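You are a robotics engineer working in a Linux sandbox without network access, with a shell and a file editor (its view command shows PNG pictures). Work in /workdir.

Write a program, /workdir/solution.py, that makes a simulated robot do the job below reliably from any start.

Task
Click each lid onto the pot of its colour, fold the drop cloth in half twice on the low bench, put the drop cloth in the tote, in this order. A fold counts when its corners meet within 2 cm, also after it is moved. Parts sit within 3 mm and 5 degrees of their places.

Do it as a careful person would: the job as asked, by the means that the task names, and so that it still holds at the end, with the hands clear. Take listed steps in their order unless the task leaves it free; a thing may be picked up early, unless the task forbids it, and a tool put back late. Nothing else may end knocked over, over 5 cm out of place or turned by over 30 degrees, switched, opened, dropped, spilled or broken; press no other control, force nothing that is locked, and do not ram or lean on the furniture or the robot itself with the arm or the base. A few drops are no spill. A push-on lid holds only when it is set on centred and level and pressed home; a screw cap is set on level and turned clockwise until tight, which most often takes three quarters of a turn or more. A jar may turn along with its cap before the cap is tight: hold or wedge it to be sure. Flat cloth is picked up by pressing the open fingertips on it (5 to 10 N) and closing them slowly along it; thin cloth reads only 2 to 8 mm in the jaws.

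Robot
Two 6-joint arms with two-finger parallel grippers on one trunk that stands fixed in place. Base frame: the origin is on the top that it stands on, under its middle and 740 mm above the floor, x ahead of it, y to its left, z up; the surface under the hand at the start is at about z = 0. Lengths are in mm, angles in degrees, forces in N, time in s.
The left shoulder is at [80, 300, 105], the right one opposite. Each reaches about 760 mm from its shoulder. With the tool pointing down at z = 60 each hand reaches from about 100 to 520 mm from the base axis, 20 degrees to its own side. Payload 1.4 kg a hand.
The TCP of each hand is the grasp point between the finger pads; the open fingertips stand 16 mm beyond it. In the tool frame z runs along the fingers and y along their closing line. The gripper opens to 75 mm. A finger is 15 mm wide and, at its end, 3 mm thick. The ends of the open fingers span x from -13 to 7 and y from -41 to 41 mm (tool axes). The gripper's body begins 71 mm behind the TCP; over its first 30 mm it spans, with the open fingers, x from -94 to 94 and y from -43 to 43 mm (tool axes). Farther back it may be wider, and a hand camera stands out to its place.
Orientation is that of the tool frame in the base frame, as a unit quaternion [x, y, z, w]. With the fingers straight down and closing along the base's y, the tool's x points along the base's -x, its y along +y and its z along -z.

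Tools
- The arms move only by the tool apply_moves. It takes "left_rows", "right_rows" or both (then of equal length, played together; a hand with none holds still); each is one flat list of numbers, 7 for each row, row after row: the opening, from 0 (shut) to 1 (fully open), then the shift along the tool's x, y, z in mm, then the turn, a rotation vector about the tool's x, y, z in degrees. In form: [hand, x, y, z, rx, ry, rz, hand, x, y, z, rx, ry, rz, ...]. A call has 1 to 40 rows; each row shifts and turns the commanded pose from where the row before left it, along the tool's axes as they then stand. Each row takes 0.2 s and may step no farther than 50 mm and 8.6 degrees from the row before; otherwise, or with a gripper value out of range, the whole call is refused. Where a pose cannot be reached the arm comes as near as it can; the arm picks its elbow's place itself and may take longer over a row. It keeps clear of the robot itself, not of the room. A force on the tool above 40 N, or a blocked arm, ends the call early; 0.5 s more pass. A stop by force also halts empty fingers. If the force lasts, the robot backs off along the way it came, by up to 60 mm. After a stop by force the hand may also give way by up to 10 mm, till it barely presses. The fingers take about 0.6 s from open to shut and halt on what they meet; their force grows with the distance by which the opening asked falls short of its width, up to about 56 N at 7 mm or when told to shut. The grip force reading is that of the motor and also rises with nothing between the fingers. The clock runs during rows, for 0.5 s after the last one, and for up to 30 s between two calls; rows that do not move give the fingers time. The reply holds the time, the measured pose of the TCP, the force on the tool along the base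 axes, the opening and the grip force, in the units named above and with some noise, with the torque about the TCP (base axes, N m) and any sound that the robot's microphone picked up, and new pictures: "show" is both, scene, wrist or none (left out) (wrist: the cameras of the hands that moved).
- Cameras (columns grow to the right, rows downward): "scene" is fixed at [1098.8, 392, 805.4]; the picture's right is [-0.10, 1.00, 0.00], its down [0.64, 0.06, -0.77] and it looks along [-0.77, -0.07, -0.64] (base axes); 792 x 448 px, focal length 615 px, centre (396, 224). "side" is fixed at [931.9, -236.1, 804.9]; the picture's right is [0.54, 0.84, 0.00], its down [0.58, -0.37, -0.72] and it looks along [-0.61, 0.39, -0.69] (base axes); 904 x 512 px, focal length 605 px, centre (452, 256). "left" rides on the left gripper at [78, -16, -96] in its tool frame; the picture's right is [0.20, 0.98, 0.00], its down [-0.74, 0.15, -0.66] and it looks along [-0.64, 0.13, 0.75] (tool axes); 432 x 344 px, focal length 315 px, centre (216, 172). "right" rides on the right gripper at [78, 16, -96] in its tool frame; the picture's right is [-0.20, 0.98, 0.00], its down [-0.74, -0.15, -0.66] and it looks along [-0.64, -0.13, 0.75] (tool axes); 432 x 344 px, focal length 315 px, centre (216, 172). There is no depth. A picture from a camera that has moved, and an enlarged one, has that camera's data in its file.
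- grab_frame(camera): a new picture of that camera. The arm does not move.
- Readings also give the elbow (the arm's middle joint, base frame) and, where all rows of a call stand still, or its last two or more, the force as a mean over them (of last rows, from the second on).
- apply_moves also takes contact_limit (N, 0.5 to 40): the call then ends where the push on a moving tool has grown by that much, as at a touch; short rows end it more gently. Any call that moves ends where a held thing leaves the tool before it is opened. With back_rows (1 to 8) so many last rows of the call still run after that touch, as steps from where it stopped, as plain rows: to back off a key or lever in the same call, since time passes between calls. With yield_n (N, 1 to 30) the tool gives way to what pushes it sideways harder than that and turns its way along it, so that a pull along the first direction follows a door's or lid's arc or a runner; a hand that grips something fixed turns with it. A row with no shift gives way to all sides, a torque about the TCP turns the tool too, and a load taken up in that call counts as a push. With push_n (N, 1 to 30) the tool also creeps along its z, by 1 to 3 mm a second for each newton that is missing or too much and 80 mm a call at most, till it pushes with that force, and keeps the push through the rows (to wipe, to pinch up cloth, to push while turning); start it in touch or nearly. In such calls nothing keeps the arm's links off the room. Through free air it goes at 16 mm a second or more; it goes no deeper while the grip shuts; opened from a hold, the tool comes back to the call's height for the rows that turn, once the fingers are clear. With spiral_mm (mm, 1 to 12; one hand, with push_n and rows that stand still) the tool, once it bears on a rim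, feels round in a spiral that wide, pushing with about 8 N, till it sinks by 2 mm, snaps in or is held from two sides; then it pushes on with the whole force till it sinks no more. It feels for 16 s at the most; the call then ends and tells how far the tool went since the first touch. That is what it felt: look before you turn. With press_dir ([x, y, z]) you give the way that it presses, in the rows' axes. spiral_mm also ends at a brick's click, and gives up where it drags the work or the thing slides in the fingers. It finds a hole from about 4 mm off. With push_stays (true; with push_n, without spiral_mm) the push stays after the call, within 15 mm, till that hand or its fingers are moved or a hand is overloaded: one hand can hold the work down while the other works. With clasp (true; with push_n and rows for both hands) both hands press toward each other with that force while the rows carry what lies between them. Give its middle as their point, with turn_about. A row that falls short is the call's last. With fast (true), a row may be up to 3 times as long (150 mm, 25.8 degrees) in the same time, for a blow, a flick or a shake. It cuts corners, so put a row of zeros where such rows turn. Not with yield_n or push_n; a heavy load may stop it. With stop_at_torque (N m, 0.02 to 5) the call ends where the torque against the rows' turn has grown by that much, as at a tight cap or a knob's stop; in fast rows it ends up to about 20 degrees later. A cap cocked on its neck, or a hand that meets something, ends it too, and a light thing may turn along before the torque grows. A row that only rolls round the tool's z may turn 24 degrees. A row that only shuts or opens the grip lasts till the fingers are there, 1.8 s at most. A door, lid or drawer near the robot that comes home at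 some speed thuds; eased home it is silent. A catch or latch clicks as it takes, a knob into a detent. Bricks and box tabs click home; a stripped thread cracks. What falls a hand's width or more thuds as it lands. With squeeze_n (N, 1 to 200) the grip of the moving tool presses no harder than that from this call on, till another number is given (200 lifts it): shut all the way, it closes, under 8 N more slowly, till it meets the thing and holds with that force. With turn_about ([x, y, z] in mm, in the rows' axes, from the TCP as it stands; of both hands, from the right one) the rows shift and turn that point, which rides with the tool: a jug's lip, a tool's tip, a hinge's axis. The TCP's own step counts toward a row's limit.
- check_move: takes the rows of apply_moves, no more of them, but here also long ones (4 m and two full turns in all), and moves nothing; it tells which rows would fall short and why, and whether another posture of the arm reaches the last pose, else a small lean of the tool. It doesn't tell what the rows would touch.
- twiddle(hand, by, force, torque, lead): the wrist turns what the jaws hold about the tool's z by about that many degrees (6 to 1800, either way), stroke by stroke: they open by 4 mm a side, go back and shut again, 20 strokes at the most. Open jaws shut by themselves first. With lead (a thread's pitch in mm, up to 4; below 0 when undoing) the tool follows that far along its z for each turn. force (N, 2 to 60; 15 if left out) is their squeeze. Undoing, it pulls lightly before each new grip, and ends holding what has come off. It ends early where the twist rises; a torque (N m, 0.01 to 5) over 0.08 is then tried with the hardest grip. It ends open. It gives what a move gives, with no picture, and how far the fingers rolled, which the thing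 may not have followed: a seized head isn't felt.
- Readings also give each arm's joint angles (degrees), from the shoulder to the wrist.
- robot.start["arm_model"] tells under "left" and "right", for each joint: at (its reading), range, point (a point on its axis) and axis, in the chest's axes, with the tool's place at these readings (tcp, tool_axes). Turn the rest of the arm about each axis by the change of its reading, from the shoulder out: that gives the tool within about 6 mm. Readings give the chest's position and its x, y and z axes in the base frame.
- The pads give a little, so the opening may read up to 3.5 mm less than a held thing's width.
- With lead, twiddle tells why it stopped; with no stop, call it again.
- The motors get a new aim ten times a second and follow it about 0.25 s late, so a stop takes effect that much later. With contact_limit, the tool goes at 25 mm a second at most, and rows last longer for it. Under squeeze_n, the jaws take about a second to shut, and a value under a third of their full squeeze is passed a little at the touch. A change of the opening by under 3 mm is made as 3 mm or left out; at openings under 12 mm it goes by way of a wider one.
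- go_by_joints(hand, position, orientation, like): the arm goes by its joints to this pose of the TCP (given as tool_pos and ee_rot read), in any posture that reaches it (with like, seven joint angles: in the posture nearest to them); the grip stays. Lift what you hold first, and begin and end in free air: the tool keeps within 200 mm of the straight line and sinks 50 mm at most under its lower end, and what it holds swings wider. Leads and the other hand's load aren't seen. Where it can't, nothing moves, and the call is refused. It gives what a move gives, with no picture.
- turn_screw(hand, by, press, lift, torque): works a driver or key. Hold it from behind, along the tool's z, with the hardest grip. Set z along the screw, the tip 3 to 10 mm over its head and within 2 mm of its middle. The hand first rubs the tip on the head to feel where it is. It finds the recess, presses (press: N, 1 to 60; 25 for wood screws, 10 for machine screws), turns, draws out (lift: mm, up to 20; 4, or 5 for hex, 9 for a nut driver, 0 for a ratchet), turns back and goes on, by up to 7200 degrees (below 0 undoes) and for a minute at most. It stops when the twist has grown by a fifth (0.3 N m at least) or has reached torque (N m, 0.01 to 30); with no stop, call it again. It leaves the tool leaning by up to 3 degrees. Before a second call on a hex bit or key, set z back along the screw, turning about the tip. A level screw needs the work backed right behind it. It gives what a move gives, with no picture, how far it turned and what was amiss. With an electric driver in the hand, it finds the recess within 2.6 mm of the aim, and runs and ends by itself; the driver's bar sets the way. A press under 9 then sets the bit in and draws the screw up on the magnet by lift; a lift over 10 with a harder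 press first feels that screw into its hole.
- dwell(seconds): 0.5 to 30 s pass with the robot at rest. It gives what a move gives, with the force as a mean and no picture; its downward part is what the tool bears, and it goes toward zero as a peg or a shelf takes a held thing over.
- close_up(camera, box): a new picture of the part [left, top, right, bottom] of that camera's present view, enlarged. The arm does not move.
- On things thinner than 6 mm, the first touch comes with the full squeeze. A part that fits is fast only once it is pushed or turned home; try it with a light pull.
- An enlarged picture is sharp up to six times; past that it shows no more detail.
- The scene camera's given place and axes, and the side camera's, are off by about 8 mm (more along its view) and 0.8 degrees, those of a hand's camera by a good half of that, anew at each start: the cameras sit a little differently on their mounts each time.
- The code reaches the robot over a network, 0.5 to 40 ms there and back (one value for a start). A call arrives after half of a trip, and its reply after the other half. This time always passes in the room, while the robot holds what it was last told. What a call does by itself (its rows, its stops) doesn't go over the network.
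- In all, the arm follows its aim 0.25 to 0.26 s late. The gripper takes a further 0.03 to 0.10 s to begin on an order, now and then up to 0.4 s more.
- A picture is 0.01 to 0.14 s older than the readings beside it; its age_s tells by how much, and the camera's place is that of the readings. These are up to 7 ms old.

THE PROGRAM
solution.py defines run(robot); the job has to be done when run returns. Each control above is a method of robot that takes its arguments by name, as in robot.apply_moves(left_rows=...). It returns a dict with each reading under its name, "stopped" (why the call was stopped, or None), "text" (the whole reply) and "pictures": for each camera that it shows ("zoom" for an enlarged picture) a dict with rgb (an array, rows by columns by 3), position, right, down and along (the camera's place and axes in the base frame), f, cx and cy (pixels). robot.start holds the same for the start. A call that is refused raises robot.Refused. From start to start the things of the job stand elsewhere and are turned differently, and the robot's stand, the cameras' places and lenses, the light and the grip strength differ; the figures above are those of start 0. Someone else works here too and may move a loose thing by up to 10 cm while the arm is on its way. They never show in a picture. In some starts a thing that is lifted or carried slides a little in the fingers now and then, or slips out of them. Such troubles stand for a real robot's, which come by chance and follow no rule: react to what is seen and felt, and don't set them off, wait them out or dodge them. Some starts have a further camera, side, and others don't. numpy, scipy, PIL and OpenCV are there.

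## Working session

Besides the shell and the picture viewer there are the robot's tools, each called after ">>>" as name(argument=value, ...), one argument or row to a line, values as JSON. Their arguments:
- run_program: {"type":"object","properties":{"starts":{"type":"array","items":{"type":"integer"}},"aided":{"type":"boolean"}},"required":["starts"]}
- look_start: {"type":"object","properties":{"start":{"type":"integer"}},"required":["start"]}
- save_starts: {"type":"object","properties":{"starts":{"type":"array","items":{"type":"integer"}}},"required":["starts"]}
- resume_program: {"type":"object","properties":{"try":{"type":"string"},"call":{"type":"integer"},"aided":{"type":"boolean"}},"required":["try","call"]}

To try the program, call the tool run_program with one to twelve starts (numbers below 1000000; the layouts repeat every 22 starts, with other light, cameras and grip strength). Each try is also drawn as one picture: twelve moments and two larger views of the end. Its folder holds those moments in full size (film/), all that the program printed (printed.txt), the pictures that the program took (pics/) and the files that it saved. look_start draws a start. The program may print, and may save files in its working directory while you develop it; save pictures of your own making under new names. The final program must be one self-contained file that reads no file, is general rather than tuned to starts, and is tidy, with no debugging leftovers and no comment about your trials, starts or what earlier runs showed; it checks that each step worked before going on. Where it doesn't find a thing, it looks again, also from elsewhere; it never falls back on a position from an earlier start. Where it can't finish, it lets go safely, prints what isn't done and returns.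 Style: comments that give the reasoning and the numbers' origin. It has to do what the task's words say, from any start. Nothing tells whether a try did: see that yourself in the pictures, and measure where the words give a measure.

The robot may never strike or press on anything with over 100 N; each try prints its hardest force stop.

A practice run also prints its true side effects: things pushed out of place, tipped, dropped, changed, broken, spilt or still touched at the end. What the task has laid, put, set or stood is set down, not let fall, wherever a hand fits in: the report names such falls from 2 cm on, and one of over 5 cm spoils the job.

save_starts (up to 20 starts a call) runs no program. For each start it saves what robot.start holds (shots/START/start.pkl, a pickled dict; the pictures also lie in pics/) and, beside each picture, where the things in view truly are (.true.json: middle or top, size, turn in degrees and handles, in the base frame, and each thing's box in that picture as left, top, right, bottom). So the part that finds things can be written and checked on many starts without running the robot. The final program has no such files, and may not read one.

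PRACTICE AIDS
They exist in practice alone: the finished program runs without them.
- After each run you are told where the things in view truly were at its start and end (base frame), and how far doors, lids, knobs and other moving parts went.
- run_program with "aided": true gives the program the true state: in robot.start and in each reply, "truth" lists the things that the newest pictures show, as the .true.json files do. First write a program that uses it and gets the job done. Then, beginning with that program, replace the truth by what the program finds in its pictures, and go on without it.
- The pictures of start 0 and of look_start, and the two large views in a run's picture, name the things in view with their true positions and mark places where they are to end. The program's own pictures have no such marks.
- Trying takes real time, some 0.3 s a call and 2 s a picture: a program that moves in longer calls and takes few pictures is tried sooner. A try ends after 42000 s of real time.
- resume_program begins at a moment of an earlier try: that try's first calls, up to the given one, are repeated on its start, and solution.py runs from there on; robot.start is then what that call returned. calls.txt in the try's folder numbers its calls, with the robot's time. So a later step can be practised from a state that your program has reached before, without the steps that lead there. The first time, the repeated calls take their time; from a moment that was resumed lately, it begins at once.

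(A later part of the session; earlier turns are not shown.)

```bash
cd /workdir && cat src/i_fold.py src/g_chart.py
```

```text
# ----------------------------------------------------------------------------
# Folding: the cloth hangs by one edge, its lower half is dragged onto the bench,
# and the hands come back over it to the lower edge.
# ----------------------------------------------------------------------------

class Folder(Spreader):
    # A frame's origin is the far hand's corner of the open edge; the fold lies ahead.

    def inward(self, arm, frame):
        """The bisector of the open edge's corner on this arm's side."""
        return frame.yaw + (1 if arm is self.far else -1) * frame.side * np.pi / 4

    def plan_fold(self, width, length, next_pinches):
        """next_pinches: (arm, ahead, across, bisector) of what follows the fold."""
        ends = {self.far: 0, self.near: width}

        def lying(f):
            return sum(shortfall(self.room(f(ahead, across)), 50, 5)
                       for ahead in (-10, length / 4, length / 2) for across in (0, width)) / 8

        def holding(f):
            return sum(self.strain_aloft(arm, f(ahead, across, up)) for arm, across in ends.items()
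                       for ahead, up in ((-30, length), (0.63 * length, 0.43 * length)))

        def taking(f):
            cost = sum(self.strain_at_bench(arm, f(ahead, across), self.inward(arm, f) + arm.hold.yaw)[0]
                       for arm, across in ends.items() for ahead in (-10, 30)) / 2
            for arm, ahead, across, inward in next_pinches:
                cost += self.strain_at_bench(arm, f(ahead, across), f.yaw + f.side * inward * DEG,
                                             45, True)[0] / 2
            return cost

        return cheapest(self.frames(np.arange(-50, 51, 10)), lying, holding, taking)

    def carry_edge(self, frame, width, span, stops, **options):
        """Takes the held edge through these places (ahead, up)."""
        ways = {arm: [frame(ahead, (width + side * span) / 2, up) for ahead, up in stops]
                for arm, side in ((self.far, -1), (self.near, 1))}
        self.carry(ways, **options)

    def lay_lower_half(self, frame, width, span, hang):
        wishes = {arm: self.plan_touch(arm, frame(10, across), self.inward(arm, frame) + arm.hold.yaw, alone=True)
                  for arm, across in ((self.far, 10), (self.near, width - 10))}
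        self.carry_edge(frame, width, span, [(-30, hang + 25)], wishes=wishes, speed=180, rest=4)
        self.carry_edge(frame, width, span, [(0.3 * hang, 0.77 * hang), (0.64 * hang, 0.44 * hang)],
                        speed=130)

    def find_lower_corners(self, frame, width, span, hemmed):
        """The hands creep back over the lower edge till their cameras have its corners."""
        found = {}
        for ahead in (25, 0, -25):
            self.carry_edge(frame, width, span, [(ahead, 45)], speed=80)
            for arm, across in ((self.far, 0), (self.near, width)):
                chart = self.chart(self.hand_shot(arm), frame(ahead - 10, across), 90, 0.75)
                corners = chart.corners(frame(0, across), 65, self.inward(arm, frame), 24 * DEG)
                note('lower', arm.name, frame(0, across), corners)
                corners = [c for c in corners if c.flat or c.square and arm not in hemmed]
                if corners:
                    found[arm] = min(corners, key=lambda c: c.place @ along(c.inward))
            if len(found) == 2:
                return found
        raise Trouble("the cloth's lower edge does not lie flat")

    def fold(self, frame, width, length, hemmed):
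        span = width - sum(abs(arm.hold.inset[0]) for arm in self.arms) * 0.707 - 3
        hang = length - 11
        self.lay_lower_half(frame, width, span, hang)
        keep(self, self.fixed_shots()[-1], 'half')
        self.carry_edge(frame, width, span, [(0.5 * hang, 0.47 * hang), (0.32 * hang, 0.37 * hang),
                                             (0.16 * hang, 0.21 * hang)], speed=130)
        lower = self.find_lower_corners(frame, width, span, hemmed)
        tips = {arm: c.place + turn(2, c.inward) @ arm.hold.inset + 4 * UP for arm, c in lower.items()}
        self.carry({arm: [tip + 16 * UP, tip + 5 * UP] for arm, tip in tips.items()}, speed=50, rest=1)
        for arm, tip in tips.items():
            self.settle(arm, tip, 2, 3)
            note('placed', arm.name, arm.tip - tip, 'yaw off', wrap(yaw_of(arm.pose[1]) - lower[arm].inward - arm.hold.yaw) / DEG)
        self.let_go(self.arms)
        return lower


# ----------------------------------------------------------------------------
# Seeing the cloth on the bench
# ----------------------------------------------------------------------------

HEM = 9.0  # a dark stitch line runs this far inside each edge


class Corner:
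    """A corner of the cloth's outline; inward is the heading of its bisector."""

    def __init__(self, place, inward):
        self.place, self.inward = at_height(place, 1.0), inward
        self.angle = 90 * DEG
        self.straight = 0.0  # the share of the worse edge that lies on a line
        self.hems = np.zeros(2)  # how dark the stitch lines are, right and left

    def edge(self, side):
        """The way along the right (-1) or left (1) edge, and the way out over it."""
        way = self.inward + side * self.angle / 2
        return along(way), along(way + side * np.pi / 2)

    @property
    def square(self):
        return abs(self.angle - 90 * DEG) < 14 * DEG and self.straight > 0.6

    @property
    def flat(self):
        """Only a true corner that lies flat shows the stitch line along both edges."""
        return self.square and self.hems.min() > 0.012

    def __repr__(self):
        return 'Corner(%s in %.0f angle %.0f straight %.2f hems %s)' % (self.place[:2], self.inward / DEG, self.angle / DEG, self.straight, self.hems * 100)


class Chart:
    """A square of the bench as seen from above, drawn from one picture."""

    def __init__(self, shot, centre, half, room, step=1.0, z=1.0):
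        self.shot, self.step = shot, step
        count = len(np.arange(-half, half + 1, step))
        self.places = square_round(centre, half, step, z).reshape(count, count, 3)
        # Things up to the pots' and the tote's height may stand in the line of sight.
        way = shot.place - self.places
        self.seen = shot.sees(self.places)
        for up in (0, 30, 62):
            self.seen &= room(self.places + way * up / way[..., 2:]) > 4
        blur = max(0.6, 0.5 * step / shot.mm_per_pixel(centre))
        rgb = cv2.GaussianBlur(shot.rgb.astype(np.float32), (0, 0), blur)
        red, self.light, blue = (np.log(shot.sample(rgb[..., c], self.places) + 6) for c in range(3))
        # Cloth that faces up is about 0.25 paler than the wood. The weight of red is the one
        # at which the warm sun and its shadows cancel.
        self.pale = blue - 0.75 * red
        self.pale -= self.level_of_wood()
        self.cloth = np.clip((self.pale - 0.05) / 0.12, 0, 1) * self.seen

    def level_of_wood(self):
        """A plane through the commonest low values; sheen and lens shade tilt it."""
        if self.seen.sum() < 200:
            return 0.0
        offsets = (self.places - self.places.mean((0, 1)))[..., :2] / 100
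        terms = np.dstack([offsets, np.ones(self.seen.shape)])
        level = np.percentile(self.pale[self.seen], 30)
        for _ in range(5):
            wood = self.seen & (np.abs(self.pale - level) < 0.08)
            a = terms[wood]
            level = terms @ np.linalg.solve(a.T @ a + np.diag([0.03, 0.03, 1e-6]) * (len(a) + 1),
                                            a.T @ self.pale[wood])
        return level

    def at(self, image, points):
        index = (np.asarray(points) - self.places[0, 0]) / self.step
        return map_coordinates(image, [index[..., 0], index[..., 1]], float, order=1)

    def corners(self, near, reach, inward, spread):
        """The corners within reach of a place that face about this way, the best first."""
        rim = cv2.morphologyEx((self.cloth > 0.5).astype(np.uint8), cv2.MORPH_GRADIENT,
                               np.ones((5, 5), np.uint8)) > 0
        rim &= self.seen & (norm((self.places - near)[..., :2]) < reach)
        every = max(1, round(2 / self.step))
        places = self.places[::every, ::every][rim[::every, ::every]]
        headings = inward + np.arange(-spread, spread + DEG, 8 * DEG)
        fits = np.zeros((len(headings), len(places)))
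        for fit, way in zip(fits, headings):
            sides = []
            for side in (-1, 1):
                ahead, out = Corner(near, way).edge(side)
                inner = np.arange(7, 40, 4)[:, None] * ahead - 3.5 * out
                outer = np.arange(-9, 40, 4)[:, None] * ahead + 4 * out
                inside, outside = (self.at(self.cloth, places[:, None] + strip).mean(1)
                                   for strip in (inner, outer))
                unseen = 1 - self.at(self.seen, places[:, None] + outer).mean(1)
                sides.append(inside - outside - 0.6 * unseen)
            fit[:] = np.minimum(*sides)
        found = []
        while fits.size and fits.max() > 0.45 and len(found) < 4:
            way, k = np.unravel_index(fits.argmax(), fits.shape)
            found.append(self.refine(Corner(places[k], headings[way])))
            fits[:, norm(places - places[k]) < 22] = 0
        return sorted(found, key=lambda c: (c.flat, c.square), reverse=True)

    def refine(self, corner):
        """Lays the corner's two edges on the steepest steps from cloth to wood."""
        lengths = np.arange(5, 46, 1.5)
        for reach in (6, 3):
            steps = np.arange(-reach - 2, reach + 2.1, 0.5)
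            lines, shares = [], []
            for side in (-1, 1):
                ahead, out = corner.edge(side)
                points = corner.place + lengths[:, None, None] * ahead + steps[:, None] * out
                pale = self.at(self.pale, points)
                drop = pale[:, :-6] - pale[:, 6:]
                found = steps[3:-3][drop.argmax(1)]
                seen = self.at(self.seen, points).min(1) > 0.9
                sharp = seen & (drop.max(1) > 0.06)
                weights, line = sharp.astype(float), np.zeros(2)
                terms = np.c_[np.ones(len(lengths)), lengths / 25]
                for _ in range(4):
                    weighted = terms.T * weights
                    line = np.linalg.solve(weighted @ terms + 0.02 * np.eye(2), weighted @ found)
                    weights = sharp / (1 + (found - terms @ line) ** 2)
                shares.append((weights > 0.35).sum() / max(seen.sum(), 14))
                lines.append((corner.place + line[0] * out, unit(ahead + line[1] / 25 * out)))
            (a, right), (b, left) = lines
            shift = np.linalg.solve(np.c_[right[:2], -left[:2]], (b - a)[:2])[0]
            corner.place, corner.inward = a + shift * right, heading(right + left)
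            corner.angle, corner.straight = np.arccos(right @ left), min(shares)
        for k, side in enumerate((-1, 1)):
            corner.hems[k] = self.stitches(corner, side, HEM + np.arange(-2, 2.1, 0.5)).max()
        return corner

    def stitches(self, corner, side, insets):
        """How much darker than their two sides lines at these insets from an edge are."""
        ahead, out = corner.edge(side)
        points = (corner.place + np.arange(12, 46, 1.5)[:, None, None] * ahead
                  - insets[:, None] * out)
        apart = max(2.0, 2.2 * self.shot.mm_per_pixel(corner.place)) * out
        middle, *sides = (self.at(self.light, points + k * apart) for k in (0, -1, 1))
        seen = self.at(self.seen, points).min(1) > 0.9
        if seen.sum() < 6:
            return 0 * insets
        return np.median((np.minimum(*sides) - middle)[seen], axis=0)

    def disc(self, radius):
        return cv2.getStructuringElement(cv2.MORPH_ELLIPSE, (2 * round(radius / self.step) + 1,) * 2)

    def silhouette(self):
        """Where crumpled cloth hides the wood, and where that can be told. Its shaded sides
        are not pale, but sharp edges enclose them. The wood's grain runs along y."""
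        smooth = cv2.GaussianBlur(self.pale, (0, 0), 1.5 / self.step)
        slope_x, slope_y = np.gradient(smooth, self.step)
        slope = np.hypot(0.5 * slope_x, slope_y)
        sure = cv2.erode(self.seen.astype(np.uint8), self.disc(5)) > 0
        grain = np.median(slope[sure]) if sure.any() else 0
        mask = sure & ((slope > max(0.012, 5 * grain)) | (smooth > 0.13))
        mask = cv2.morphologyEx(mask.astype(np.uint8), cv2.MORPH_CLOSE, self.disc(6))
        mask = cv2.erode(binary_fill_holes(mask).astype(np.uint8), self.disc(2))
        return cv2.morphologyEx(mask, cv2.MORPH_OPEN, self.disc(4)), sure


def cloth_places(charts):
    """The largest patch that most of these charts show as cloth. What stands high above the
    bench falls on other places in each view, and is voted out."""
    masks, sure = np.array([chart.silhouette() for chart in charts]).swapaxes(0, 1)
    cloth = (masks & sure).sum(0) > 0.6 * sure.sum(0)
    labels = cv2.connectedComponents(cv2.dilate(cloth.astype(np.uint8), charts[0].disc(8)))[1]
    largest = np.bincount(labels[cloth], minlength=1).argmax()
    return charts[0].places[cloth & (labels == largest)]
```

>>> run_program(
  starts=[0,1,5,15,17,19,26,33],
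  aided=true,
)

```text
start 0: the program ran to its end; ended at 291 s after 186 calls; force stops 0; side effects: drop cloth is still touched; picture: runs/038_start0/film.png
truly, at the start (base frame, mm): pot lid middle [405.0, -89.0, 19.0], turned 90.0 degrees; pot lid middle [483.0, -112.0, 19.0], turned 87.0 degrees; pot lid middle [245.0, -89.0, 19.0], turned 90.0 degrees; pot lid middle [325.0, -89.0, 19.0], turned 90.0 degrees; drop cloth middle [383.0, 276.0, 29.0], its own corners [[292.0, 377.0, 1.0], [366.0, 292.0, 1.0], [316.0, 182.0, 6.0], [492.0, 251.0, 2.0]], 16% lying open; low bench top [200.0, 330.0, 0.0], turned 90.0 degrees; tote top [348.0, 734.0, 4.0], turned 92.0 degrees; paint pot board middle [365.0, -35.0, 9.0], turned 90.0 degrees; paint pot strip middle [365.0, 1.0, 33.0], turned 90.0 degrees
truly, at the end (base frame, mm): pot lid middle [405.0, -89.0, 19.0], turned 90.0 degrees; pot lid middle [483.0, -112.0, 19.0], turned 87.0 degrees; pot lid middle [245.0, -89.0, 19.0], turned 90.0 degrees; pot lid middle [325.0, -89.0, 19.0], turned 90.0 degrees; drop cloth middle [321.0, 269.0, 12.0], its own corners [[169.0, 135.0, 63.0], [239.0, 457.0, 47.0], [245.0, 453.0, 7.0], [319.0, 194.0, 1.0]], 42% lying open; low bench top [200.0, 330.0, 0.0], turned 90.0 degrees; tote top [348.0, 734.0, 4.0], turned 92.0 degrees; paint pot strip middle [365.0, 1.0, 33.0], turned 90.0 degrees; paint pot board middle [365.0, -35.0, 9.0], turned 90.0 degrees; tote middle [348.0, 734.0, 30.0], turned 92.0 degrees
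saved state after own call 39
saved tail after own call 78
saved flap after own call 164
saved short after own call 170

start 1: the program crashed; ended at 410 s after 228 calls; force stops 0; side effects: drop cloth is still touched; picture: runs/038_start1/film.png
truly, at the start (base frame, mm): pot lid middle [505.0, -539.0, 19.0], turned 90.0 degrees; pot lid middle [585.0, -539.0, 19.0], turned 90.0 degrees; pot lid middle [345.0, -539.0, 19.0], turned 90.0 degrees; pot lid middle [425.0, -539.0, 19.0], turned 90.0 degrees; drop cloth middle [443.0, -222.0, 27.0], its own corners [[358.0, -126.0, 1.0], [416.0, -224.0, 1.0], [367.0, -324.0, 6.0], [522.0, -225.0, 1.0]], 15% lying open; low bench top [300.0, -120.0, 0.0], turned 90.0 degrees; tote top [486.0, 257.0, 4.0], turned 76.0 degrees; tote middle [486.0, 257.0, 30.0], turned 76.0 degrees; paint pot board middle [465.0, -485.0, 9.0], turned 90.0 degrees; paint pot strip middle [465.0, -449.0, 33.0], turned 90.0 degrees
truly, at the end (base frame, mm): pot lid middle [505.0, -539.0, 19.0], turned 90.0 degrees; pot lid middle [585.0, -539.0, 19.0], turned 90.0 degrees; pot lid middle [345.0, -539.0, 19.0], turned 90.0 degrees; pot lid middle [425.0, -539.0, 19.0], turned 90.0 degrees; drop cloth middle [349.0, -18.0, 443.0], its own corners [[331.0, 19.0, 411.0], [328.0, 6.0, 492.0], [389.0, -47.0, 197.0], [344.0, 14.0, 338.0]], 8% lying open; low bench top [300.0, -120.0, 0.0], turned 90.0 degrees; tote top [486.0, 257.0, 4.0], turned 76.0 degrees
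saved state after own call 47
saved tail after own call 87
saved flap after own call 210
saved short after own call 228
Traceback (most recent call last):
  File "solution.py", line 2317, in run
    main(robot if type(robot).__name__ == 'Replay' else Recorder(robot))
    ~~~~^^^^^^^^^^^^^^^^^^^^^^^^^^^^^^^^^^^^^^^^^^^^^^^^^^^^^^^^^^^^^^^^
  File "solution.py", line 2376, in main
    f=m.plan_fold(SHORT,LONG,[(near,0,0,45),(far,LONG/2,0,135)])
  File "solution.py", line 2247, in plan_fold
    return cheapest(self.frames(np.arange(-50, 51, 10)), lying, holding, taking)
  File "solution.py", line 1976, in cheapest
    total = total + stage(frames)
                    ~~~~~^^^^^^^^
  File "solution.py", line 2240, in taking
    cost = sum(self.strain_at_bench(arm, f(ahead, across), self.inward(arm, f) + arm.hold.yaw)[0]
           ~~~^^^^^^^^^^^^^^^^^^^^^^^^^^^^^^^^^^^^^^^^^^^^^^^^^^^^^^^^^^^^^^^^^^^^^^^^^^^^^^^^^^^
  File "solution.py", line 2240, in <genexpr>
    cost = sum(self.strain_at_bench(arm, f(ahead, across), self.inward(arm, f) + arm.hold.yaw)[0]
                                                                                 ^^^^^^^^^^^^
AttributeError: 'NoneType' object has no attribute 'yaw'

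start 5: the program ran to its end; ended at 201 s after 101 calls; force stops 0; side effects: none; picture: runs/038_start5/film.png
truly, at the start (base frame, mm): pot lid middle [505.0, -539.0, 19.0], turned 90.0 degrees; pot lid middle [586.0, -557.0, 19.0], turned 135.0 degrees; pot lid middle [345.0, -539.0, 19.0], turned 90.0 degrees; pot lid middle [421.0, -521.0, 19.0], turned -107.0 degrees; drop cloth middle [438.0, -233.0, 30.0], its own corners [[352.0, -122.0, 1.0], [426.0, -219.0, 1.0], [387.0, -317.0, 6.0], [508.0, -224.0, 25.0]], 15% lying open; low bench top [300.0, -120.0, 0.0], turned 90.0 degrees; tote top [507.0, 243.0, 4.0], turned 88.0 degrees; tote middle [507.0, 243.0, 30.0], turned 88.0 degrees; paint pot board middle [465.0, -485.0, 9.0], turned 90.0 degrees; paint pot strip middle [465.0, -449.0, 33.0], turned 90.0 degrees
truly, at the end (base frame, mm): pot lid middle [505.0, -539.0, 19.0], turned 90.0 degrees; pot lid middle [586.0, -557.0, 19.0], turned 135.0 degrees; pot lid middle [345.0, -539.0, 19.0], turned 90.0 degrees; pot lid middle [421.0, -521.0, 19.0], turned -107.0 degrees; drop cloth middle [294.0, -12.0, 14.0], its own corners [[321.0, -3.0, 18.0], [183.0, -74.0, 13.0], [149.0, -74.0, 1.0], [152.0, 35.0, 1.0]], 24% lying open; low bench top [300.0, -120.0, 0.0], turned 90.0 degrees; tote top [507.0, 243.0, 4.0], turned 88.0 degrees; paint pot strip middle [465.0, -449.0, 33.0], turned 90.0 degrees; paint pot board middle [465.0, -485.0, 9.0], turned 90.0 degrees
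saved state after own call 50
saved tail after own call 93

start 15: the program crashed; ended at 394 s after 235 calls; force stops 0; side effects: drop cloth is still touched; picture: runs/038_start15/film.png
truly, at the start (base frame, mm): pot lid middle [405.0, -89.0, 19.0], turned 90.0 degrees; pot lid middle [485.0, -89.0, 19.0], turned 90.0 degrees; pot lid middle [227.0, -71.0, 19.0], turned 104.0 degrees; pot lid middle [307.0, -112.0, 19.0], turned -93.0 degrees; drop cloth middle [413.0, 250.0, 28.0], its own corners [[326.0, 339.0, 1.0], [392.0, 256.0, 1.0], [340.0, 167.0, 1.0], [493.0, 242.0, 14.0]], 15% lying open; low bench top [200.0, 330.0, 0.0], turned 90.0 degrees; tote top [416.0, 680.0, 4.0], turned 79.0 degrees; paint pot board middle [365.0, -35.0, 9.0], turned 90.0 degrees; paint pot strip middle [365.0, 1.0, 33.0], turned 90.0 degrees; tote middle [416.0, 680.0, 30.0], turned 79.0 degrees
truly, at the end (base frame, mm): pot lid middle [405.0, -89.0, 19.0], turned 90.0 degrees; pot lid middle [485.0, -89.0, 19.0], turned 90.0 degrees; pot lid middle [227.0, -71.0, 19.0], turned 104.0 degrees; pot lid middle [307.0, -112.0, 19.0], turned -93.0 degrees; drop cloth middle [358.0, 10.0, 391.0], its own corners [[336.0, 79.0, 445.0], [323.0, 34.0, 420.0], [312.0, 64.0, 157.0], [401.0, -10.0, 177.0]], 7% lying open; low bench top [200.0, 330.0, 0.0], turned 90.0 degrees; tote top [416.0, 680.0, 4.0], turned 79.0 degrees
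saved state after own call 50
saved tail after own call 91
saved flap after own call 217
saved short after own call 235
Traceback (most recent call last):
  File "solution.py", line 2317, in run
    main(robot if type(robot).__name__ == 'Replay' else Recorder(robot))
    ~~~~^^^^^^^^^^^^^^^^^^^^^^^^^^^^^^^^^^^^^^^^^^^^^^^^^^^^^^^^^^^^^^^^
  File "solution.py", line 2376, in main
    f=m.plan_fold(SHORT,LONG,[(near,0,0,45),(far,LONG/2,0,135)])
  File "solution.py", line 2247, in plan_fold
    return cheapest(self.frames(np.arange(-50, 51, 10)), lying, holding, taking)
  File "solution.py", line 1976, in cheapest
    total = total + stage(frames)
                    ~~~~~^^^^^^^^
  File "solution.py", line 2240, in taking
    cost = sum(self.strain_at_bench(arm, f(ahead, across), self.inward(arm, f) + arm.hold.yaw)[0]
           ~~~^^^^^^^^^^^^^^^^^^^^^^^^^^^^^^^^^^^^^^^^^^^^^^^^^^^^^^^^^^^^^^^^^^^^^^^^^^^^^^^^^^^
  File "solution.py", line 2240, in <genexpr>
    cost = sum(self.strain_at_bench(arm, f(ahead, across), self.inward(arm, f) + arm.hold.yaw)[0]
                                                                                 ^^^^^^^^^^^^
AttributeError: 'NoneType' object has no attribute 'yaw'

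start 17: the program crashed; ended at 345 s after 201 calls; force stops 0; side effects: drop cloth is still touched; picture: runs/038_start17/film.png
truly, at the start (base frame, mm): pot lid middle [428.0, -139.0, 19.0], turned -176.0 degrees; pot lid middle [510.0, -170.0, 14.0], turned -101.0 degrees; pot lid middle [245.0, -139.0, 19.0], turned 90.0 degrees; pot lid middle [325.0, -139.0, 19.0], turned 90.0 degrees; drop cloth middle [365.0, 275.0, 27.0], its own corners [[297.0, 402.0, 3.0], [343.0, 276.0, 1.0], [294.0, 160.0, 2.0], [469.0, 260.0, 1.0]], 16% lying open; low bench top [200.0, 280.0, 0.0], turned 90.0 degrees; tote top [380.0, 607.0, 4.0], turned 80.0 degrees; paint pot board middle [365.0, -85.0, 9.0], turned 90.0 degrees; paint pot strip middle [365.0, -49.0, 33.0], turned 90.0 degrees; tote middle [380.0, 607.0, 30.0], turned 80.0 degrees
truly, at the end (base frame, mm): pot lid middle [428.0, -139.0, 19.0], turned -176.0 degrees; pot lid middle [510.0, -170.0, 14.0], turned -101.0 degrees; pot lid middle [245.0, -139.0, 19.0], turned 90.0 degrees; pot lid middle [325.0, -139.0, 19.0], turned 90.0 degrees; drop cloth middle [352.0, 22.0, 287.0], its own corners [[345.0, -9.0, 486.0], [400.0, -35.0, 307.0], [405.0, 13.0, 15.0], [290.0, 47.0, 89.0]], 7% lying open; low bench top [200.0, 280.0, 0.0], turned 90.0 degrees; tote top [380.0, 607.0, 4.0], turned 80.0 degrees
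saved state after own call 50
saved tail after own call 88
saved flap after own call 183
saved short after own call 201
Traceback (most recent call last):
  File "solution.py", line 2317, in run
    main(robot if type(robot).__name__ == 'Replay' else Recorder(robot))
    ~~~~^^^^^^^^^^^^^^^^^^^^^^^^^^^^^^^^^^^^^^^^^^^^^^^^^^^^^^^^^^^^^^^^
  File "solution.py", line 2376, in main
    f=m.plan_fold(SHORT,LONG,[(near,0,0,45),(far,LONG/2,0,135)])
  File "solution.py", line 2247, in plan_fold
    return cheapest(self.frames(np.arange(-50, 51, 10)), lying, holding, taking)
  File "solution.py", line 1976, in cheapest
    total = total + stage(frames)
                    ~~~~~^^^^^^^^
  File "solution.py", line 2240, in taking
    cost = sum(self.strain_at_bench(arm, f(ahead, across), self.inward(arm, f) + arm.hold.yaw)[0]
           ~~~^^^^^^^^^^^^^^^^^^^^^^^^^^^^^^^^^^^^^^^^^^^^^^^^^^^^^^^^^^^^^^^^^^^^^^^^^^^^^^^^^^^
  File "solution.py", line 2240, in <genexpr>
    cost = sum(self.strain_at_bench(arm, f(ahead, across), self.inward(arm, f) + arm.hold.yaw)[0]
                                                                                 ^^^^^^^^^^^^
AttributeError: 'NoneType' object has no attribute 'yaw'

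start 19: the program ran to its end; ended at 269 s after 157 calls; force stops 0; side effects: drop cloth is still touched; picture: runs/038_start19/film.png
truly, at the start (base frame, mm): pot lid middle [409.0, -248.0, 19.0], turned 120.0 degrees; pot lid middle [485.0, -239.0, 19.0], turned 90.0 degrees; pot lid middle [245.0, -239.0, 19.0], turned 90.0 degrees; pot lid middle [320.0, -264.0, 19.0], turned -15.0 degrees; drop cloth middle [352.0, 167.0, 27.0], its own corners [[292.0, 277.0, 1.0], [335.0, 172.0, 1.0], [292.0, 75.0, 1.0], [402.0, 119.0, 53.0]], 15% lying open; low bench top [200.0, 180.0, 0.0], turned 90.0 degrees; tote top [400.0, 551.0, 4.0], turned 109.0 degrees; paint pot board middle [365.0, -185.0, 9.0], turned 90.0 degrees; paint pot strip middle [365.0, -149.0, 33.0], turned 90.0 degrees; tote middle [400.0, 551.0, 30.0], turned 109.0 degrees
truly, at the end (base frame, mm): pot lid middle [409.0, -248.0, 19.0], turned 120.0 degrees; pot lid middle [485.0, -239.0, 19.0], turned 90.0 degrees; pot lid middle [245.0, -239.0, 19.0], turned 90.0 degrees; pot lid middle [320.0, -264.0, 19.0], turned -15.0 degrees; drop cloth middle [359.0, 159.0, 14.0], its own corners [[268.0, 297.0, 6.0], [321.0, 49.0, 1.0], [180.0, 49.0, 54.0], [290.0, 353.0, 50.0]], 40% lying open; low bench top [200.0, 180.0, 0.0], turned 90.0 degrees; tote top [400.0, 551.0, 4.0], turned 109.0 degrees; tote middle [400.0, 551.0, 30.0], turned 109.0 degrees; paint pot strip middle [365.0, -149.0, 33.0], turned 90.0 degrees; paint pot board middle [365.0, -185.0, 9.0], turned 90.0 degrees
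saved state after own call 48
saved tail after own call 85
saved flap after own call 135
saved short after own call 141

start 26: the program ran to its end; ended at 271 s after 159 calls; force stops 0; side effects: drop cloth is still touched; picture: runs/038_start26/film.png
truly, at the start (base frame, mm): pot lid middle [443.0, -173.0, 19.0], turned 68.0 degrees; pot lid middle [553.0, -191.0, 19.0], turned 103.0 degrees; pot lid middle [295.0, -189.0, 19.0], turned 90.0 degrees; pot lid middle [365.0, -215.0, 19.0], turned -74.0 degrees; drop cloth middle [460.0, 177.0, 26.0], its own corners [[374.0, 268.0, 1.0], [449.0, 180.0, 1.0], [391.0, 42.0, 1.0], [525.0, 179.0, 1.0]], 17% lying open; low bench top [250.0, 230.0, 0.0], turned 90.0 degrees; tote top [398.0, 597.0, 4.0], turned 105.0 degrees; paint pot board middle [415.0, -135.0, 9.0], turned 90.0 degrees; paint pot strip middle [415.0, -99.0, 33.0], turned 90.0 degrees; tote middle [398.0, 597.0, 30.0], turned 105.0 degrees
truly, at the end (base frame, mm): pot lid middle [443.0, -173.0, 19.0], turned 68.0 degrees; pot lid middle [553.0, -191.0, 19.0], turned 103.0 degrees; pot lid middle [295.0, -189.0, 19.0], turned 90.0 degrees; pot lid middle [365.0, -215.0, 19.0], turned -74.0 degrees; drop cloth middle [367.0, 194.0, 8.0], its own corners [[338.0, 364.0, 5.0], [254.0, 20.0, 4.0], [162.0, 139.0, 56.0], [324.0, 416.0, 46.0]], 52% lying open; low bench top [250.0, 230.0, 0.0], turned 90.0 degrees; tote top [398.0, 597.0, 4.0], turned 105.0 degrees; tote middle [398.0, 597.0, 30.0], turned 105.0 degrees; paint pot strip middle [415.0, -99.0, 33.0], turned 90.0 degrees; paint pot board middle [415.0, -135.0, 9.0], turned 90.0 degrees; finial middle [380.0, 362.0, -341.0], turned 90.0 degrees; shade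 ring middle [380.0, 275.0, -350.0], turned 90.0 degrees; lamp canopy middle [250.0, -20.0, -302.0], turned 90.0 degrees
saved state after own call 49
saved tail after own call 88
saved flap after own call 137
saved short after own call 143

start 33: the program crashed; ended at 487 s after 281 calls; force stops 0; side effects: drop cloth is still touched; picture: runs/038_start33/film.png
truly, at the start (base frame, mm): pot lid middle [455.0, -189.0, 19.0], turned 90.0 degrees; pot lid middle [559.0, -176.0, 19.0], turned 25.0 degrees; pot lid middle [285.0, -186.0, 19.0], turned 28.0 degrees; pot lid middle [375.0, -189.0, 19.0], turned 90.0 degrees; drop cloth middle [388.0, 212.0, 31.0], its own corners [[333.0, 333.0, 1.0], [369.0, 225.0, 1.0], [303.0, 134.0, 1.0], [454.0, 202.0, 34.0]], 14% lying open; low bench top [250.0, 230.0, 0.0], turned 90.0 degrees; tote top [390.0, 640.0, 4.0], turned 82.0 degrees; paint pot board middle [415.0, -135.0, 9.0], turned 90.0 degrees; paint pot strip middle [415.0, -99.0, 33.0], turned 90.0 degrees; tote middle [390.0, 640.0, 30.0], turned 82.0 degrees
truly, at the end (base frame, mm): pot lid middle [455.0, -189.0, 19.0], turned 90.0 degrees; pot lid middle [559.0, -176.0, 19.0], turned 24.0 degrees; pot lid middle [285.0, -186.0, 19.0], turned 28.0 degrees; pot lid middle [375.0, -189.0, 19.0], turned 90.0 degrees; drop cloth middle [353.0, -10.0, 477.0], its own corners [[325.0, -16.0, 493.0], [346.0, -35.0, 484.0], [336.0, 5.0, 329.0], [402.0, -7.0, 249.0]], 10% lying open; low bench top [250.0, 230.0, 0.0], turned 90.0 degrees; tote top [390.0, 640.0, 4.0], turned 82.0 degrees
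saved state after own call 49
saved tail after own call 89
saved flap after own call 264
saved short after own call 281
Traceback (most recent call last):
  File "solution.py", line 2317, in run
    main(robot if type(robot).__name__ == 'Replay' else Recorder(robot))
    ~~~~^^^^^^^^^^^^^^^^^^^^^^^^^^^^^^^^^^^^^^^^^^^^^^^^^^^^^^^^^^^^^^^^
  File "solution.py", line 2376, in main
    f=m.plan_fold(SHORT,LONG,[(near,0,0,45),(far,LONG/2,0,135)])
  File "solution.py", line 2247, in plan_fold
    return cheapest(self.frames(np.arange(-50, 51, 10)), lying, holding, taking)
  File "solution.py", line 1976, in cheapest
    total = total + stage(frames)
                    ~~~~~^^^^^^^^
  File "solution.py", line 2240, in taking
    cost = sum(self.strain_at_bench(arm, f(ahead, across), self.inward(arm, f) + arm.hold.yaw)[0]
           ~~~^^^^^^^^^^^^^^^^^^^^^^^^^^^^^^^^^^^^^^^^^^^^^^^^^^^^^^^^^^^^^^^^^^^^^^^^^^^^^^^^^^^
  File "solution.py", line 2240, in <genexpr>
    cost = sum(self.strain_at_bench(arm, f(ahead, across), self.inward(arm, f) + arm.hold.yaw)[0]
                                                                                 ^^^^^^^^^^^^
AttributeError: 'NoneType' object has no attribute 'yaw'
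```

```bash
cd /workdir && sh dev/nt.sh 038 '##|TROUBLE|trouble|tail |flaps|lower|placed|!' 260
```

```text
== 038_start0
60: ## heap t=98 [[292, 377, 1], [366, 292, 1], [315, 186, 7], [515, 251, 1]] sides [112.7 117.8 210.4 256.1] open 0.16 [('left', 2, 22, 2.7, 56.2)]
67: tail [230.  146.8   0. ] Corner([251.2 245.6] in 56 angle 90 straight 0.00 hems [0. 0.]) ahead 84.85 length 435.15
78: ## tail 435 t=128 [[254, 234, 16], [414, 354, 16], [340, 282, 368], [432, 246, 168]] sides [200.  366.8 223.1 234.4] open 0.10 [('left', 2, 27, 2.7, 55.5), ('right', 0, 33, 2.4, 56.0)]
88: tail [310.  226.8   0. ] Corner([338.8 274.3] in -24 angle 90 straight 0.00 hems [0. 0.]) ahead 15.48 length 524.52
99: ## tail 524 t=162 [[469, 170, 405], [460, 174, 115], [353, 186, 3], [446, 149, 1]] sides [290.2 155.4 100.1 405.2] open 0.11 [('left', 2, 81, 3.0, 56.1), ('right', 0, 26, 2.1, 55.5)]
115: flaps [270.  236.8   0. ] [(Corner([301.5 199.7] in 19 angle 65 straight 0.29 hems [-0.5  1.8]), 267)]
117: flaps [230.  136.8   0. ] [(Corner([307.6 201.2] in 4 angle 119 straight 1.00 hems [-0.4 -1.9]), 264)]
119: ## flap False t=191 [[454, 5, 138], [306, 197, 9], [489, 504, 4], [503, 432, 3]] sides [274.6 357.4  73.4 450.5] open 0.33 [('right', 0, 31, 2.1, 55.5)]
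127: tail [310.  226.8   0. ] Corner([370.  273.1] in -33 angle 90 straight 0.00 hems [0. 0.]) ahead 45.99 length 494.01
137: ## tail 494 t=220 [[472, 165, 408], [443, 151, 124], [392, 247, 1], [437, 147, 1]] sides [285.8 164.2 109.7 408.9] open 0.08 [('left', 2, 14, 3.9, 53.1), ('right', 0, 25, 2.1, 56.2)]
154: flaps [290.  236.8   0. ] [(Corner([300.7 216.4] in -1 angle 99 straight 0.93 hems [2.8 3.4]), 291)]
164: ## flap True t=260 [[475, 5, 136], [302, 207, 9], [471, 370, 11], [484, 377, 3]] sides [294.7 234.8  16.8 395.2] open 0.36 [('left', 1, 15, 1.8, 56.0), ('right', 0, 30, 2.1, 56.0)]
170: ## short 311 t=269 [[312, -8, 506], [326, 305, 477], [298, 266, 42], [423, 77, 98]] sides [314.7 437.6 233.4 431.3] open 0.10 [('left', 1, 22, 1.8, 56.5), ('right', 0, 23, 2.1, 55.9)]
177: lower right [210.  126.8   0. ] []
178: lower left [267.3 451.8   0. ] []
180: lower right [210.  126.8   0. ] [Corner([239.5 184.1] in 29 angle 95 straight 0.11 hems [-2.8  2.3])]
181: lower left [267.3 451.8   0. ] [Corner([243.9 450.1] in -54 angle 97 straight 1.00 hems [8.1 6.9])]
183: lower right [210.  126.8   0. ] []
184: lower left [267.3 451.8   0. ] [Corner([240.2 453.8] in -55 angle 98 straight 0.93 hems [6.3 7.2])]
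184: TROUBLE the cloth's lower edge does not lie flat
186: ## end t=291 [[169, 135, 63], [239, 457, 47], [245, 453, 7], [319, 194, 1]] sides [329.9  40.6 269.4 172.7] open 0.42 [('left', 1, 16, 1.5, 56.3), ('right', 0, 29, 2.1, 55.9)]
== 038_start1
69: ## heap t=127 [[358, -126, 1], [416, -224, 1], [370, -327, 6], [522, -225, 1]] sides [113.9 112.9 183.1 191.6] open 0.14 [('right', 2, 28, 12.2, 51.5)]
76: tail [210.    5.5   0. ] Corner([185.  124.2] in -63 angle 90 straight 0.00 hems [0. 0.]) ahead -115.34 length 495.34
87: ## tail 495 t=157 [[159, -2, 1], [179, 111, 1], [279, -159, 253], [338, -138, 1]] sides [114.8 382.6 259.7 224.8] open 0.16 [('left', 1, 18, 4.1, 52.9), ('right', 2, 22, 6.4, 43.3)]
99: flaps [ 341.8 -256.4    0. ] []
101: flaps [ 257.2 -189.8    0. ] []
103: ## flap False t=181 [[403, 55, 23], [396, 39, 122], [538, -291, 2], [445, -108, 1]] sides [100.5 378.8 205.3 169.8] open 0.18 [('left', 1, 12, 4.1, 52.8)]
109: tail [330.  -14.5   0. ] None ahead 150 length 390.00
117: tail [330.  -14.5   0. ] Corner([486.2  10.5] in 57 angle 90 straight 0.00 hems [0. 0.]) ahead 128.16 length 280.00
125: tail [270.  -74.5   0. ] Corner([ 266.2 -187. ] in 44 angle 90 straight 0.00 hems [0. 0.]) ahead -82.20 length 362.20
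135: ## tail 362 t=250 [[420, 95, 51], [396, 71, 146], [259, -188, 6], [419, 15, 3]] sides [100.9 324.7 258.5  93.3] open 0.16 [('left', 1, 11, 3.9, 52.7), ('right', 2, 24, 3.0, 23.7)]
152: flaps [ 353.9 -100.3    0. ] []
154: flaps [282.1 -20.    0. ] []
156: ## flap False t=280 [[472, 200, 24], [458, 175, 121], [603, -164, 7], [438, 37, 1]] sides [101.1 385.9 260.1 168.1] open 0.17 [('left', 1, 10, 3.9, 53.3)]
162: tail [330.  -14.5   0. ] None ahead 150 length 390.00
170: tail [330.  -14.5   0. ] Corner([461.2  11.7] in 48 angle 90 straight 0.00 hems [0. 0.]) ahead 111.37 length 280.00
178: tail [270.  -74.5   0. ] Corner([ 292.5 -190.8] in 51 angle 90 straight 0.00 hems [0. 0.]) ahead -66.29 length 346.29
188: ## tail 346 t=350 [[408, 94, 49], [394, 73, 146], [293, -191, 36], [417, 8, 3]] sides [100.2 303.3 236.8  97.9] open 0.16 [('left', 1, 11, 3.9, 53.0), ('right', 2, 40, 3.5, 6.7)]
206: flaps [ 353.9 -140.3    0. ] []
208: flaps [282.1 -60.    0. ] []
210: ## flap False t=382 [[479, 143, 24], [461, 134, 122], [582, -202, 13], [456, 5, 1]] sides [100.  373.4 242.6 141.8] open 0.17 [('left', 1, 10, 3.9, 53.1)]
228: ## short 598 t=410 [[331, 19, 411], [328, 6, 492], [389, -47, 197], [344, 14, 338]] sides [ 82.1 305.9 160.1  74.3] open 0.08 [('left', 1, 14, 3.9, 53.1)]
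== 038_start15
73: ## heap t=122 [[326, 339, 1], [392, 256, 1], [345, 149, 1], [493, 242, 15]] sides [106.  116.9 175.4 193.6] open 0.15 [('left', 2, 14, 11.7, 53.0)]
80: tail [270.  160.3   0. ] Corner([217.5  81.5] in 84 angle 90 straight 0.00 hems [0. 0.]) ahead -94.45 length 474.45
91: ## tail 474 t=154 [[329, 146, 1], [289, 89, 3], [355, 323, 229], [472, 340, 17]] sides [ 69.7 331.9 242.7 241.5] open 0.20 [('left', 2, 18, 2.4, 52.7), ('right', 1, 73, 4.2, 52.9)]
105: flaps [313.9 226.    0. ] []
107: flaps [242.1 145.7   0. ] []
109: ## flap False t=179 [[365, 2, 37], [424, -52, 24], [633, 303, 2], [487, 275, 2]] sides [ 81.  412.5 148.7 301.1] open 0.27 [('right', 1, 103, 4.2, 53.4)]
115: tail [310.  240.3   0. ] None ahead 150 length 390.00
123: tail [310.  240.3   0. ] Corner([376.2 189. ] in -13 angle 90 straight 0.00 hems [0. 0.]) ahead 77.26 length 312.74
124: trouble no clear way for the left arm
132: tail [310.  240.3   0. ] Corner([366.2 260.3] in -20 angle 90 straight 0.00 hems [0. 0.]) ahead 49.16 length 280.00
142: ## tail 280 t=244 [[491, 251, 68], [496, 244, 61], [354, 285, 14], [622, 332, -10]] sides [ 11.1 155.1 273.1 172.6] open 0.19 [('left', 2, 50, 2.9, 12.8), ('right', 0, 108, 4.2, 53.9)]
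161: flaps [313.9 246.    0. ] [(Corner([440.1 257.6] in -22 angle 78 straight 0.93 hems [-1.6  5.1]), 305)]
163: flaps [242.1 165.7   0. ] []
165: ## flap False t=276 [[441, 21, 21], [437, -35, 15], [509, 335, 1], [490, 281, 1]] sides [ 56.5 377.2  57.2 265.3] open 0.17 [('right', 1, 111, 4.2, 52.9)]
171: tail [310.  240.3   0. ] None ahead 150 length 390.00
177: tail [310.  240.3   0. ] Corner([322.5 199. ] in -8 angle 90 straight 0.00 hems [0. 0.]) ahead 22.75 length 367.25
178: trouble no clear way for the left arm
184: tail [370.  220.3   0. ] Corner([376.2 186.5] in -9 angle 90 straight 0.00 hems [0. 0.]) ahead 14.77 length 352.48
194: ## tail 352 t=334 [[527, 243, 162], [534, 204, 144], [395, 179, 20], [503, 214, 1]] sides [ 43.5 187.9 115.1 165.3] open 0.11 [('left', 2, 20, 2.6, 53.1), ('right', 1, 97, 4.2, 52.8)]
213: flaps [313.9 246.    0. ] [(Corner([386.9 248.9] in -18 angle 84 straight 0.89 hems [-0.6  4. ]), 299)]
215: flaps [242.1 165.7   0. ] []
217: ## flap False t=366 [[445, 31, 17], [433, -3, 21], [495, 323, 1], [438, 270, 1]] sides [ 36.3 332.4  77.8 239.6] open 0.19 [('right', 1, 105, 4.2, 53.1)]
235: ## short 603 t=394 [[336, 79, 445], [323, 34, 420], [312, 64, 157], [401, -10, 177]] sides [ 53.1 264.9 117.5 289.8] open 0.07 [('right', 1, 90, 4.2, 52.8)]
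== 038_start17
72: ## heap t=142 [[297, 402, 3], [343, 276, 1], [298, 152, 1], [471, 261, 1]] sides [134.1 131.9 204.5 224. ] open 0.15 [('left', 2, 16, 2.2, 60.3)]
77: tail [290. 135.   0.] Corner([260.  158.7] in 54 angle 90 straight 0.00 hems [0. 0.]) ahead 5.57 length 514.43
88: ## tail 514 t=172 [[276, 156, 1], [445, 255, 1], [371, 292, 381], [327, 270, 141]] sides [195.9 388.9 245.  187.6] open 0.12 [('left', 2, 15, 1.9, 60.1), ('right', 0, 25, 4.4, 60.1)]
105: flaps [289.5 176.5   0. ] []
107: flaps [232.7  85.    0. ] []
109: ## flap False t=203 [[449, -76, 107], [396, 60, 6], [487, 314, 19], [482, 303, 1]] sides [177.5 270.1  21.7 394.9] open 0.26 [('right', 0, 23, 4.4, 59.4)]
117: tail [330. 155.   0.] Corner([400.  168.7] in -28 angle 90 straight 0.00 hems [0. 0.]) ahead 53.75 length 486.25
128: ## tail 486 t=234 [[509, 62, 380], [542, 62, 201], [532, 142, 1], [436, 41, 4]] sides [182.  215.6 139.4 383.6] open 0.10 [('left', 2, 86, 0.7, 60.3), ('right', 0, 19, 4.4, 60.0)]
143: flaps [309.5 236.5   0. ] []
145: flaps [252.7 145.    0. ] []
147: ## flap False t=261 [[481, -17, 110], [378, 39, 6], [562, 467, 13], [570, 369, 3]] sides [156.7 465.9  98.8 410.3] open 0.33 [('right', 0, 24, 4.4, 60.3)]
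155: tail [330. 155.   0.] Corner([422.5 110. ] in -24 angle 90 straight 0.00 hems [0. 0.]) ahead 102.61 length 437.39
166: ## tail 437 t=292 [[507, 59, 383], [565, 42, 203], [480, 106, 1], [578, 64, 6]] sides [189.9 228.3 106.7 383.7] open 0.08 [('left', 2, 12, 26.6, 45.8), ('right', 0, 20, 4.1, 59.9)]
179: flaps [321.8 256.9   0. ] []
181: flaps [237.2 190.3   0. ] []
183: ## flap False t=316 [[392, -35, 107], [344, 107, 6], [583, 248, 1], [601, 154, 5]] sides [180.7 277.5  95.8 299.7] open 0.26 [('right', 0, 24, 4.1, 59.7)]
201: ## short 601 t=344 [[345, -9, 486], [400, -35, 307], [405, 13, 15], [290, 47, 89]] sides [189.1 296.  140.9 404.7] open 0.07 [('right', 0, 14, 4.1, 60.3)]
== 038_start19
70: ## heap t=133 [[290, 271, 4], [332, 166, 1], [292, 75, 1], [398, 117, 50]] sides [113.1  99.4 124.1 193.6] open 0.14 [('left', 0, 29, 3.3, 58.8)]
75: tail [270.   58.2   0. ] Corner([304.2  35.9] in 34 angle 92 straight 0.93 hems [3.2 3.8]) ahead -2.22 length 382.22
85: ## tail 382 t=159 [[366, 240, 198], [343, 192, 109], [300, 35, 10], [286, 127, 23]] sides [103.7 190.5  94.  223.1] open 0.13 [('left', 0, 54, 3.0, 59.0), ('right', 2, 17, 2.2, 58.7)]
94: tail [270.   78.2   0. ] Corner([272.5  91.9] in -38 angle 90 straight 0.00 hems [0. 0.]) ahead -7.95 length 547.95
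104: ## tail 547 t=192 [[269, 78, 10], [317, -85, 5], [392, -60, 398], [377, -40, 143]] sides [170.  400.9 256.2 208. ] open 0.14 [('left', 0, 14, 1.9, 59.1), ('right', 2, 14, 2.2, 59.4)]
122: flaps [230.  188.2   0. ] [(Corner([274.2 134.9] in 10 angle 84 straight 0.36 hems [-0.5  4. ]), 251)]
124: flaps [190.   88.2   0. ] [(Corner([274.1 133.2] in 6 angle 93 straight 1.00 hems [3.7 5.1]), 250)]
135: ## flap True t=240 [[457, 300, 42], [305, 352, 5], [414, -33, 135], [278, 137, 1]] sides [164.9 420.7 255.6 245.5] open 0.38 [('left', 3, 11, 0.7, 56.5), ('right', 2, 16, 2.2, 58.7)]
141: ## short 311 t=248 [[357, 231, 39], [334, 5, 141], [321, -1, 496], [333, 313, 497]] sides [249.  355.3 314.2 465.9] open 0.09 [('left', 3, 6, 0.7, 55.7), ('right', 2, 14, 2.2, 58.2)]
148: lower right [210.   38.2   0. ] []
149: lower left [322.9 348.3   0. ] []
151: lower right [210.   38.2   0. ] []
152: lower left [322.9 348.3   0. ] []
154: lower right [210.   38.2   0. ] []
155: lower left [322.9 348.3   0. ] []
155: TROUBLE the cloth's lower edge does not lie flat
157: ## end t=269 [[268, 297, 6], [321, 49, 1], [180, 49, 54], [290, 353, 50]] sides [253.6 150.6 323.3  74.5] open 0.40 [('left', 3, 9, 0.7, 54.8), ('right', 2, 15, 2.2, 59.1)]
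== 038_start26
70: ## heap t=132 [[386, 280, 2], [448, 191, 1], [392, 41, 1], [525, 179, 1]] sides [108.5 160.1 191.7 171.8] open 0.15 [('left', 0, 9, 3.5, 47.3)]
77: tail [290.   85.5   0. ] Corner([332.5 123. ] in 57 angle 90 straight 0.00 hems [0. 0.]) ahead 53.73 length 326.27
88: ## tail 326 t=162 [[379, 249, 247], [374, 222, 174], [340, 114, 10], [409, 269, 52]] sides [ 78.  199.3 174.8 198.3] open 0.09 [('left', 0, 5, 3.5, 46.7), ('right', 2, 27, 2.7, 58.9)]
99: tail [250.  125.5   0. ] Corner([259.8 185.2] in -49 angle 84 straight 0.93 hems [4.9 4. ]) ahead -35.26 length 575.26
109: ## tail 575 t=197 [[263, 182, 2], [406, -53, 14], [367, -28, 399], [349, 28, 120]] sides [275.4 387.8 285.1 212.2] open 0.13 [('left', 0, 9, 1.6, 59.1), ('right', 2, 26, 2.3, 59.1)]
127: flaps [270.  175.5   0. ] [(Corner([322.3 148.1] in -1 angle 94 straight 1.00 hems [2.5 1.8]), 264)]
137: ## flap True t=240 [[448, 320, 16], [357, 310, 4], [459, -58, 135], [323, 148, 1]] sides [ 92.3 403.7 280.9 213.2] open 0.36 [('left', 3, 9, 1.2, 53.5), ('right', 2, 28, 2.3, 59.3)]
143: ## short 315 t=249 [[349, 254, 44], [274, 9, 127], [319, -16, 491], [337, 309, 499]] sides [269.3 367.6 325.6 458.5] open 0.09 [('left', 3, 5, 0.8, 53.2), ('right', 2, 24, 2.3, 58.7)]
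150: lower right [190.  125.5   0. ] []
151: lower left [355.  411.3   0. ] [Corner([337.1 367.7] in -59 angle 95 straight 0.39 hems [ 9.1 -0.5])]
153: lower right [190.  125.5   0. ] []
154: lower left [355.  411.3   0. ] [Corner([335.7 367.5] in -57 angle 100 straight 0.86 hems [7.2 0. ])]
156: lower right [190.  125.5   0. ] []
157: lower left [355.  411.3   0. ] []
157: TROUBLE the cloth's lower edge does not lie flat
159: ## end t=271 [[338, 364, 5], [254, 20, 4], [162, 139, 56], [324, 416, 46]] sides [354.1 159.2 321.   67.7] open 0.52 [('left', 3, 4, 0.8, 52.5), ('right', 2, 21, 2.3, 58.8)]
== 038_start33
71: ## heap t=122 [[333, 333, 1], [369, 225, 1], [305, 119, 8], [450, 195, 41]] sides [113.8 124.  167.  185.3] open 0.14 [('left', 2, 24, 2.0, 59.0)]
78: tail [290.   89.1   0. ] Corner([363.8 159.1] in 77 angle 90 straight 0.00 hems [0. 0.]) ahead 97.50 length 422.50
89: ## tail 422 t=152 [[360, 160, 7], [441, 200, 1], [360, 257, 373], [342, 234, 171]] sides [ 90.5 385.  204.1 180.8] open 0.09 [('left', 2, 22, 2.0, 59.2), ('right', 0, 18, 3.5, 58.8)]
98: tail [250.  129.1   0. ] None ahead 150 length 390.00
104: tail [250.  129.1   0. ] None ahead 150 length 280.00
112: tail [250.  129.1   0. ] Corner([295.  197.8] in -61 angle 90 straight 0.00 hems [0. 0.]) ahead -16.79 length 296.79
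122: ## tail 296 t=217 [[379, -27, 148], [441, 7, 112], [413, -13, 12], [281, 138, 3]] sides [ 79.3 105.8 200.8 240.5] open 0.12 [('left', 3, 44, 2.3, 58.7), ('right', 0, 19, 3.1, 58.9)]
139: flaps [341.8 150.9   0. ] []
141: flaps [257.2  84.3   0. ] []
143: ## flap False t=247 [[409, -149, 128], [472, -111, 91], [475, 34, 4], [526, 106, 6]] sides [ 82.4 169.1  88.3 305.9] open 0.19 [('right', 0, 19, 3.1, 58.8)]
149: tail [250.  129.1   0. ] None ahead 150 length 390.00
155: tail [250.  129.1   0. ] None ahead 150 length 280.00
163: tail [250.  129.1   0. ] Corner([305.5  81. ] in 6 angle 92 straight 0.96 hems [6.6 3.6]) ahead 73.22 length 280.00
164: trouble no clear way for the left arm
172: tail [250.  129.1   0. ] Corner([296.  107.4] in -16 angle 91 straight 0.96 hems [6.  3.6]) ahead 47.87 length 280.00
182: ## tail 280 t=325 [[379, -26, 149], [431, 2, 112], [422, 67, 1], [298, 107, 1]] sides [ 69.7 128.9 130.3 214.8] open 0.13 [('left', 3, 11, 0.8, 59.1), ('right', 0, 18, 3.1, 59.4)]
204: flaps [321.8 250.9   0. ] []
206: flaps [237.2 184.3   0. ] []
208: ## flap False t=363 [[390, -48, 128], [436, -9, 89], [371, 78, 6], [560, 281, 1]] sides [ 71.8 136.7 277.4 391.5] open 0.21 [('right', 0, 19, 3.1, 58.9)]
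214: tail [250.  129.1   0. ] None ahead 150 length 390.00
220: tail [250.  129.1   0. ] None ahead 150 length 280.00
228: tail [250.  129.1   0. ] Corner([318.  234.7] in -77 angle 86 straight 1.00 hems [2.6 4.6]) ahead -26.62 length 306.62
239: ## tail 306 t=424 [[379, -27, 148], [417, 10, 112], [440, 40, 3], [325, 233, 1]] sides [ 64.1 115.4 224.7 303.5] open 0.15 [('left', 3, 12, 0.8, 58.7), ('right', 0, 18, 3.1, 58.8)]
260: flaps [313.9 194.8   0. ] []
262: flaps [242.1 114.5   0. ] []
264: ## flap False t=460 [[427, -89, 128], [472, -28, 86], [397, 29, 6], [561, 253, 1]] sides [ 86.7 123.6 277.7 388.7] open 0.22 [('right', 0, 19, 3.1, 58.7)]
281: ## short 592 t=487 [[325, -16, 493], [346, -35, 484], [336, 5, 329], [402, -7, 249]] sides [ 29.7 160.4 104.4 256. ] open 0.10 [('right', 0, 16, 3.1, 59.4)]
== 038_start5
72: ## heap t=144 [[337, -131, 6], [423, -222, 1], [388, -317, 6], [509, -226, 27]] sides [125.3 101.4 152.8 197.6] open 0.14 [('right', 0, 40, 2.9, 52.5)]
77: tail [210.   57.8   0. ] None ahead 150 length 370.00
83: tail [350.   17.8   0. ] Corner([376.8  50.3] in -52 angle 82 straight 1.00 hems [2.5 4.3]) ahead -4.05 length 374.05
93: ## tail 374 t=189 [[449, -87, 216], [427, -113, 1], [375, 45, 1], [426, -230, 4]] sides [217.7 166.3 279.7 256.8] open 0.17 [('left', 2, 6, 1.3, 53.1), ('right', 0, 49, 2.4, 53.0)]
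98:    ! 199.90 stopped in row 7 (left hand): the held thing left the tool; the commanded pose is now the measured one ['stopped in row 7 (left hand): the held thing left the tool; the commanded pose is now the measured one']
99: TROUBLE the cloth was not carried through: None
101: ## end t=201 [[321, -3, 18], [183, -74, 13], [149, -74, 1], [152, 35, 1]] sides [155.3  36.1 109.  174.1] open 0.24 [('left', 0, 455, 0.0, 36.8)]
```

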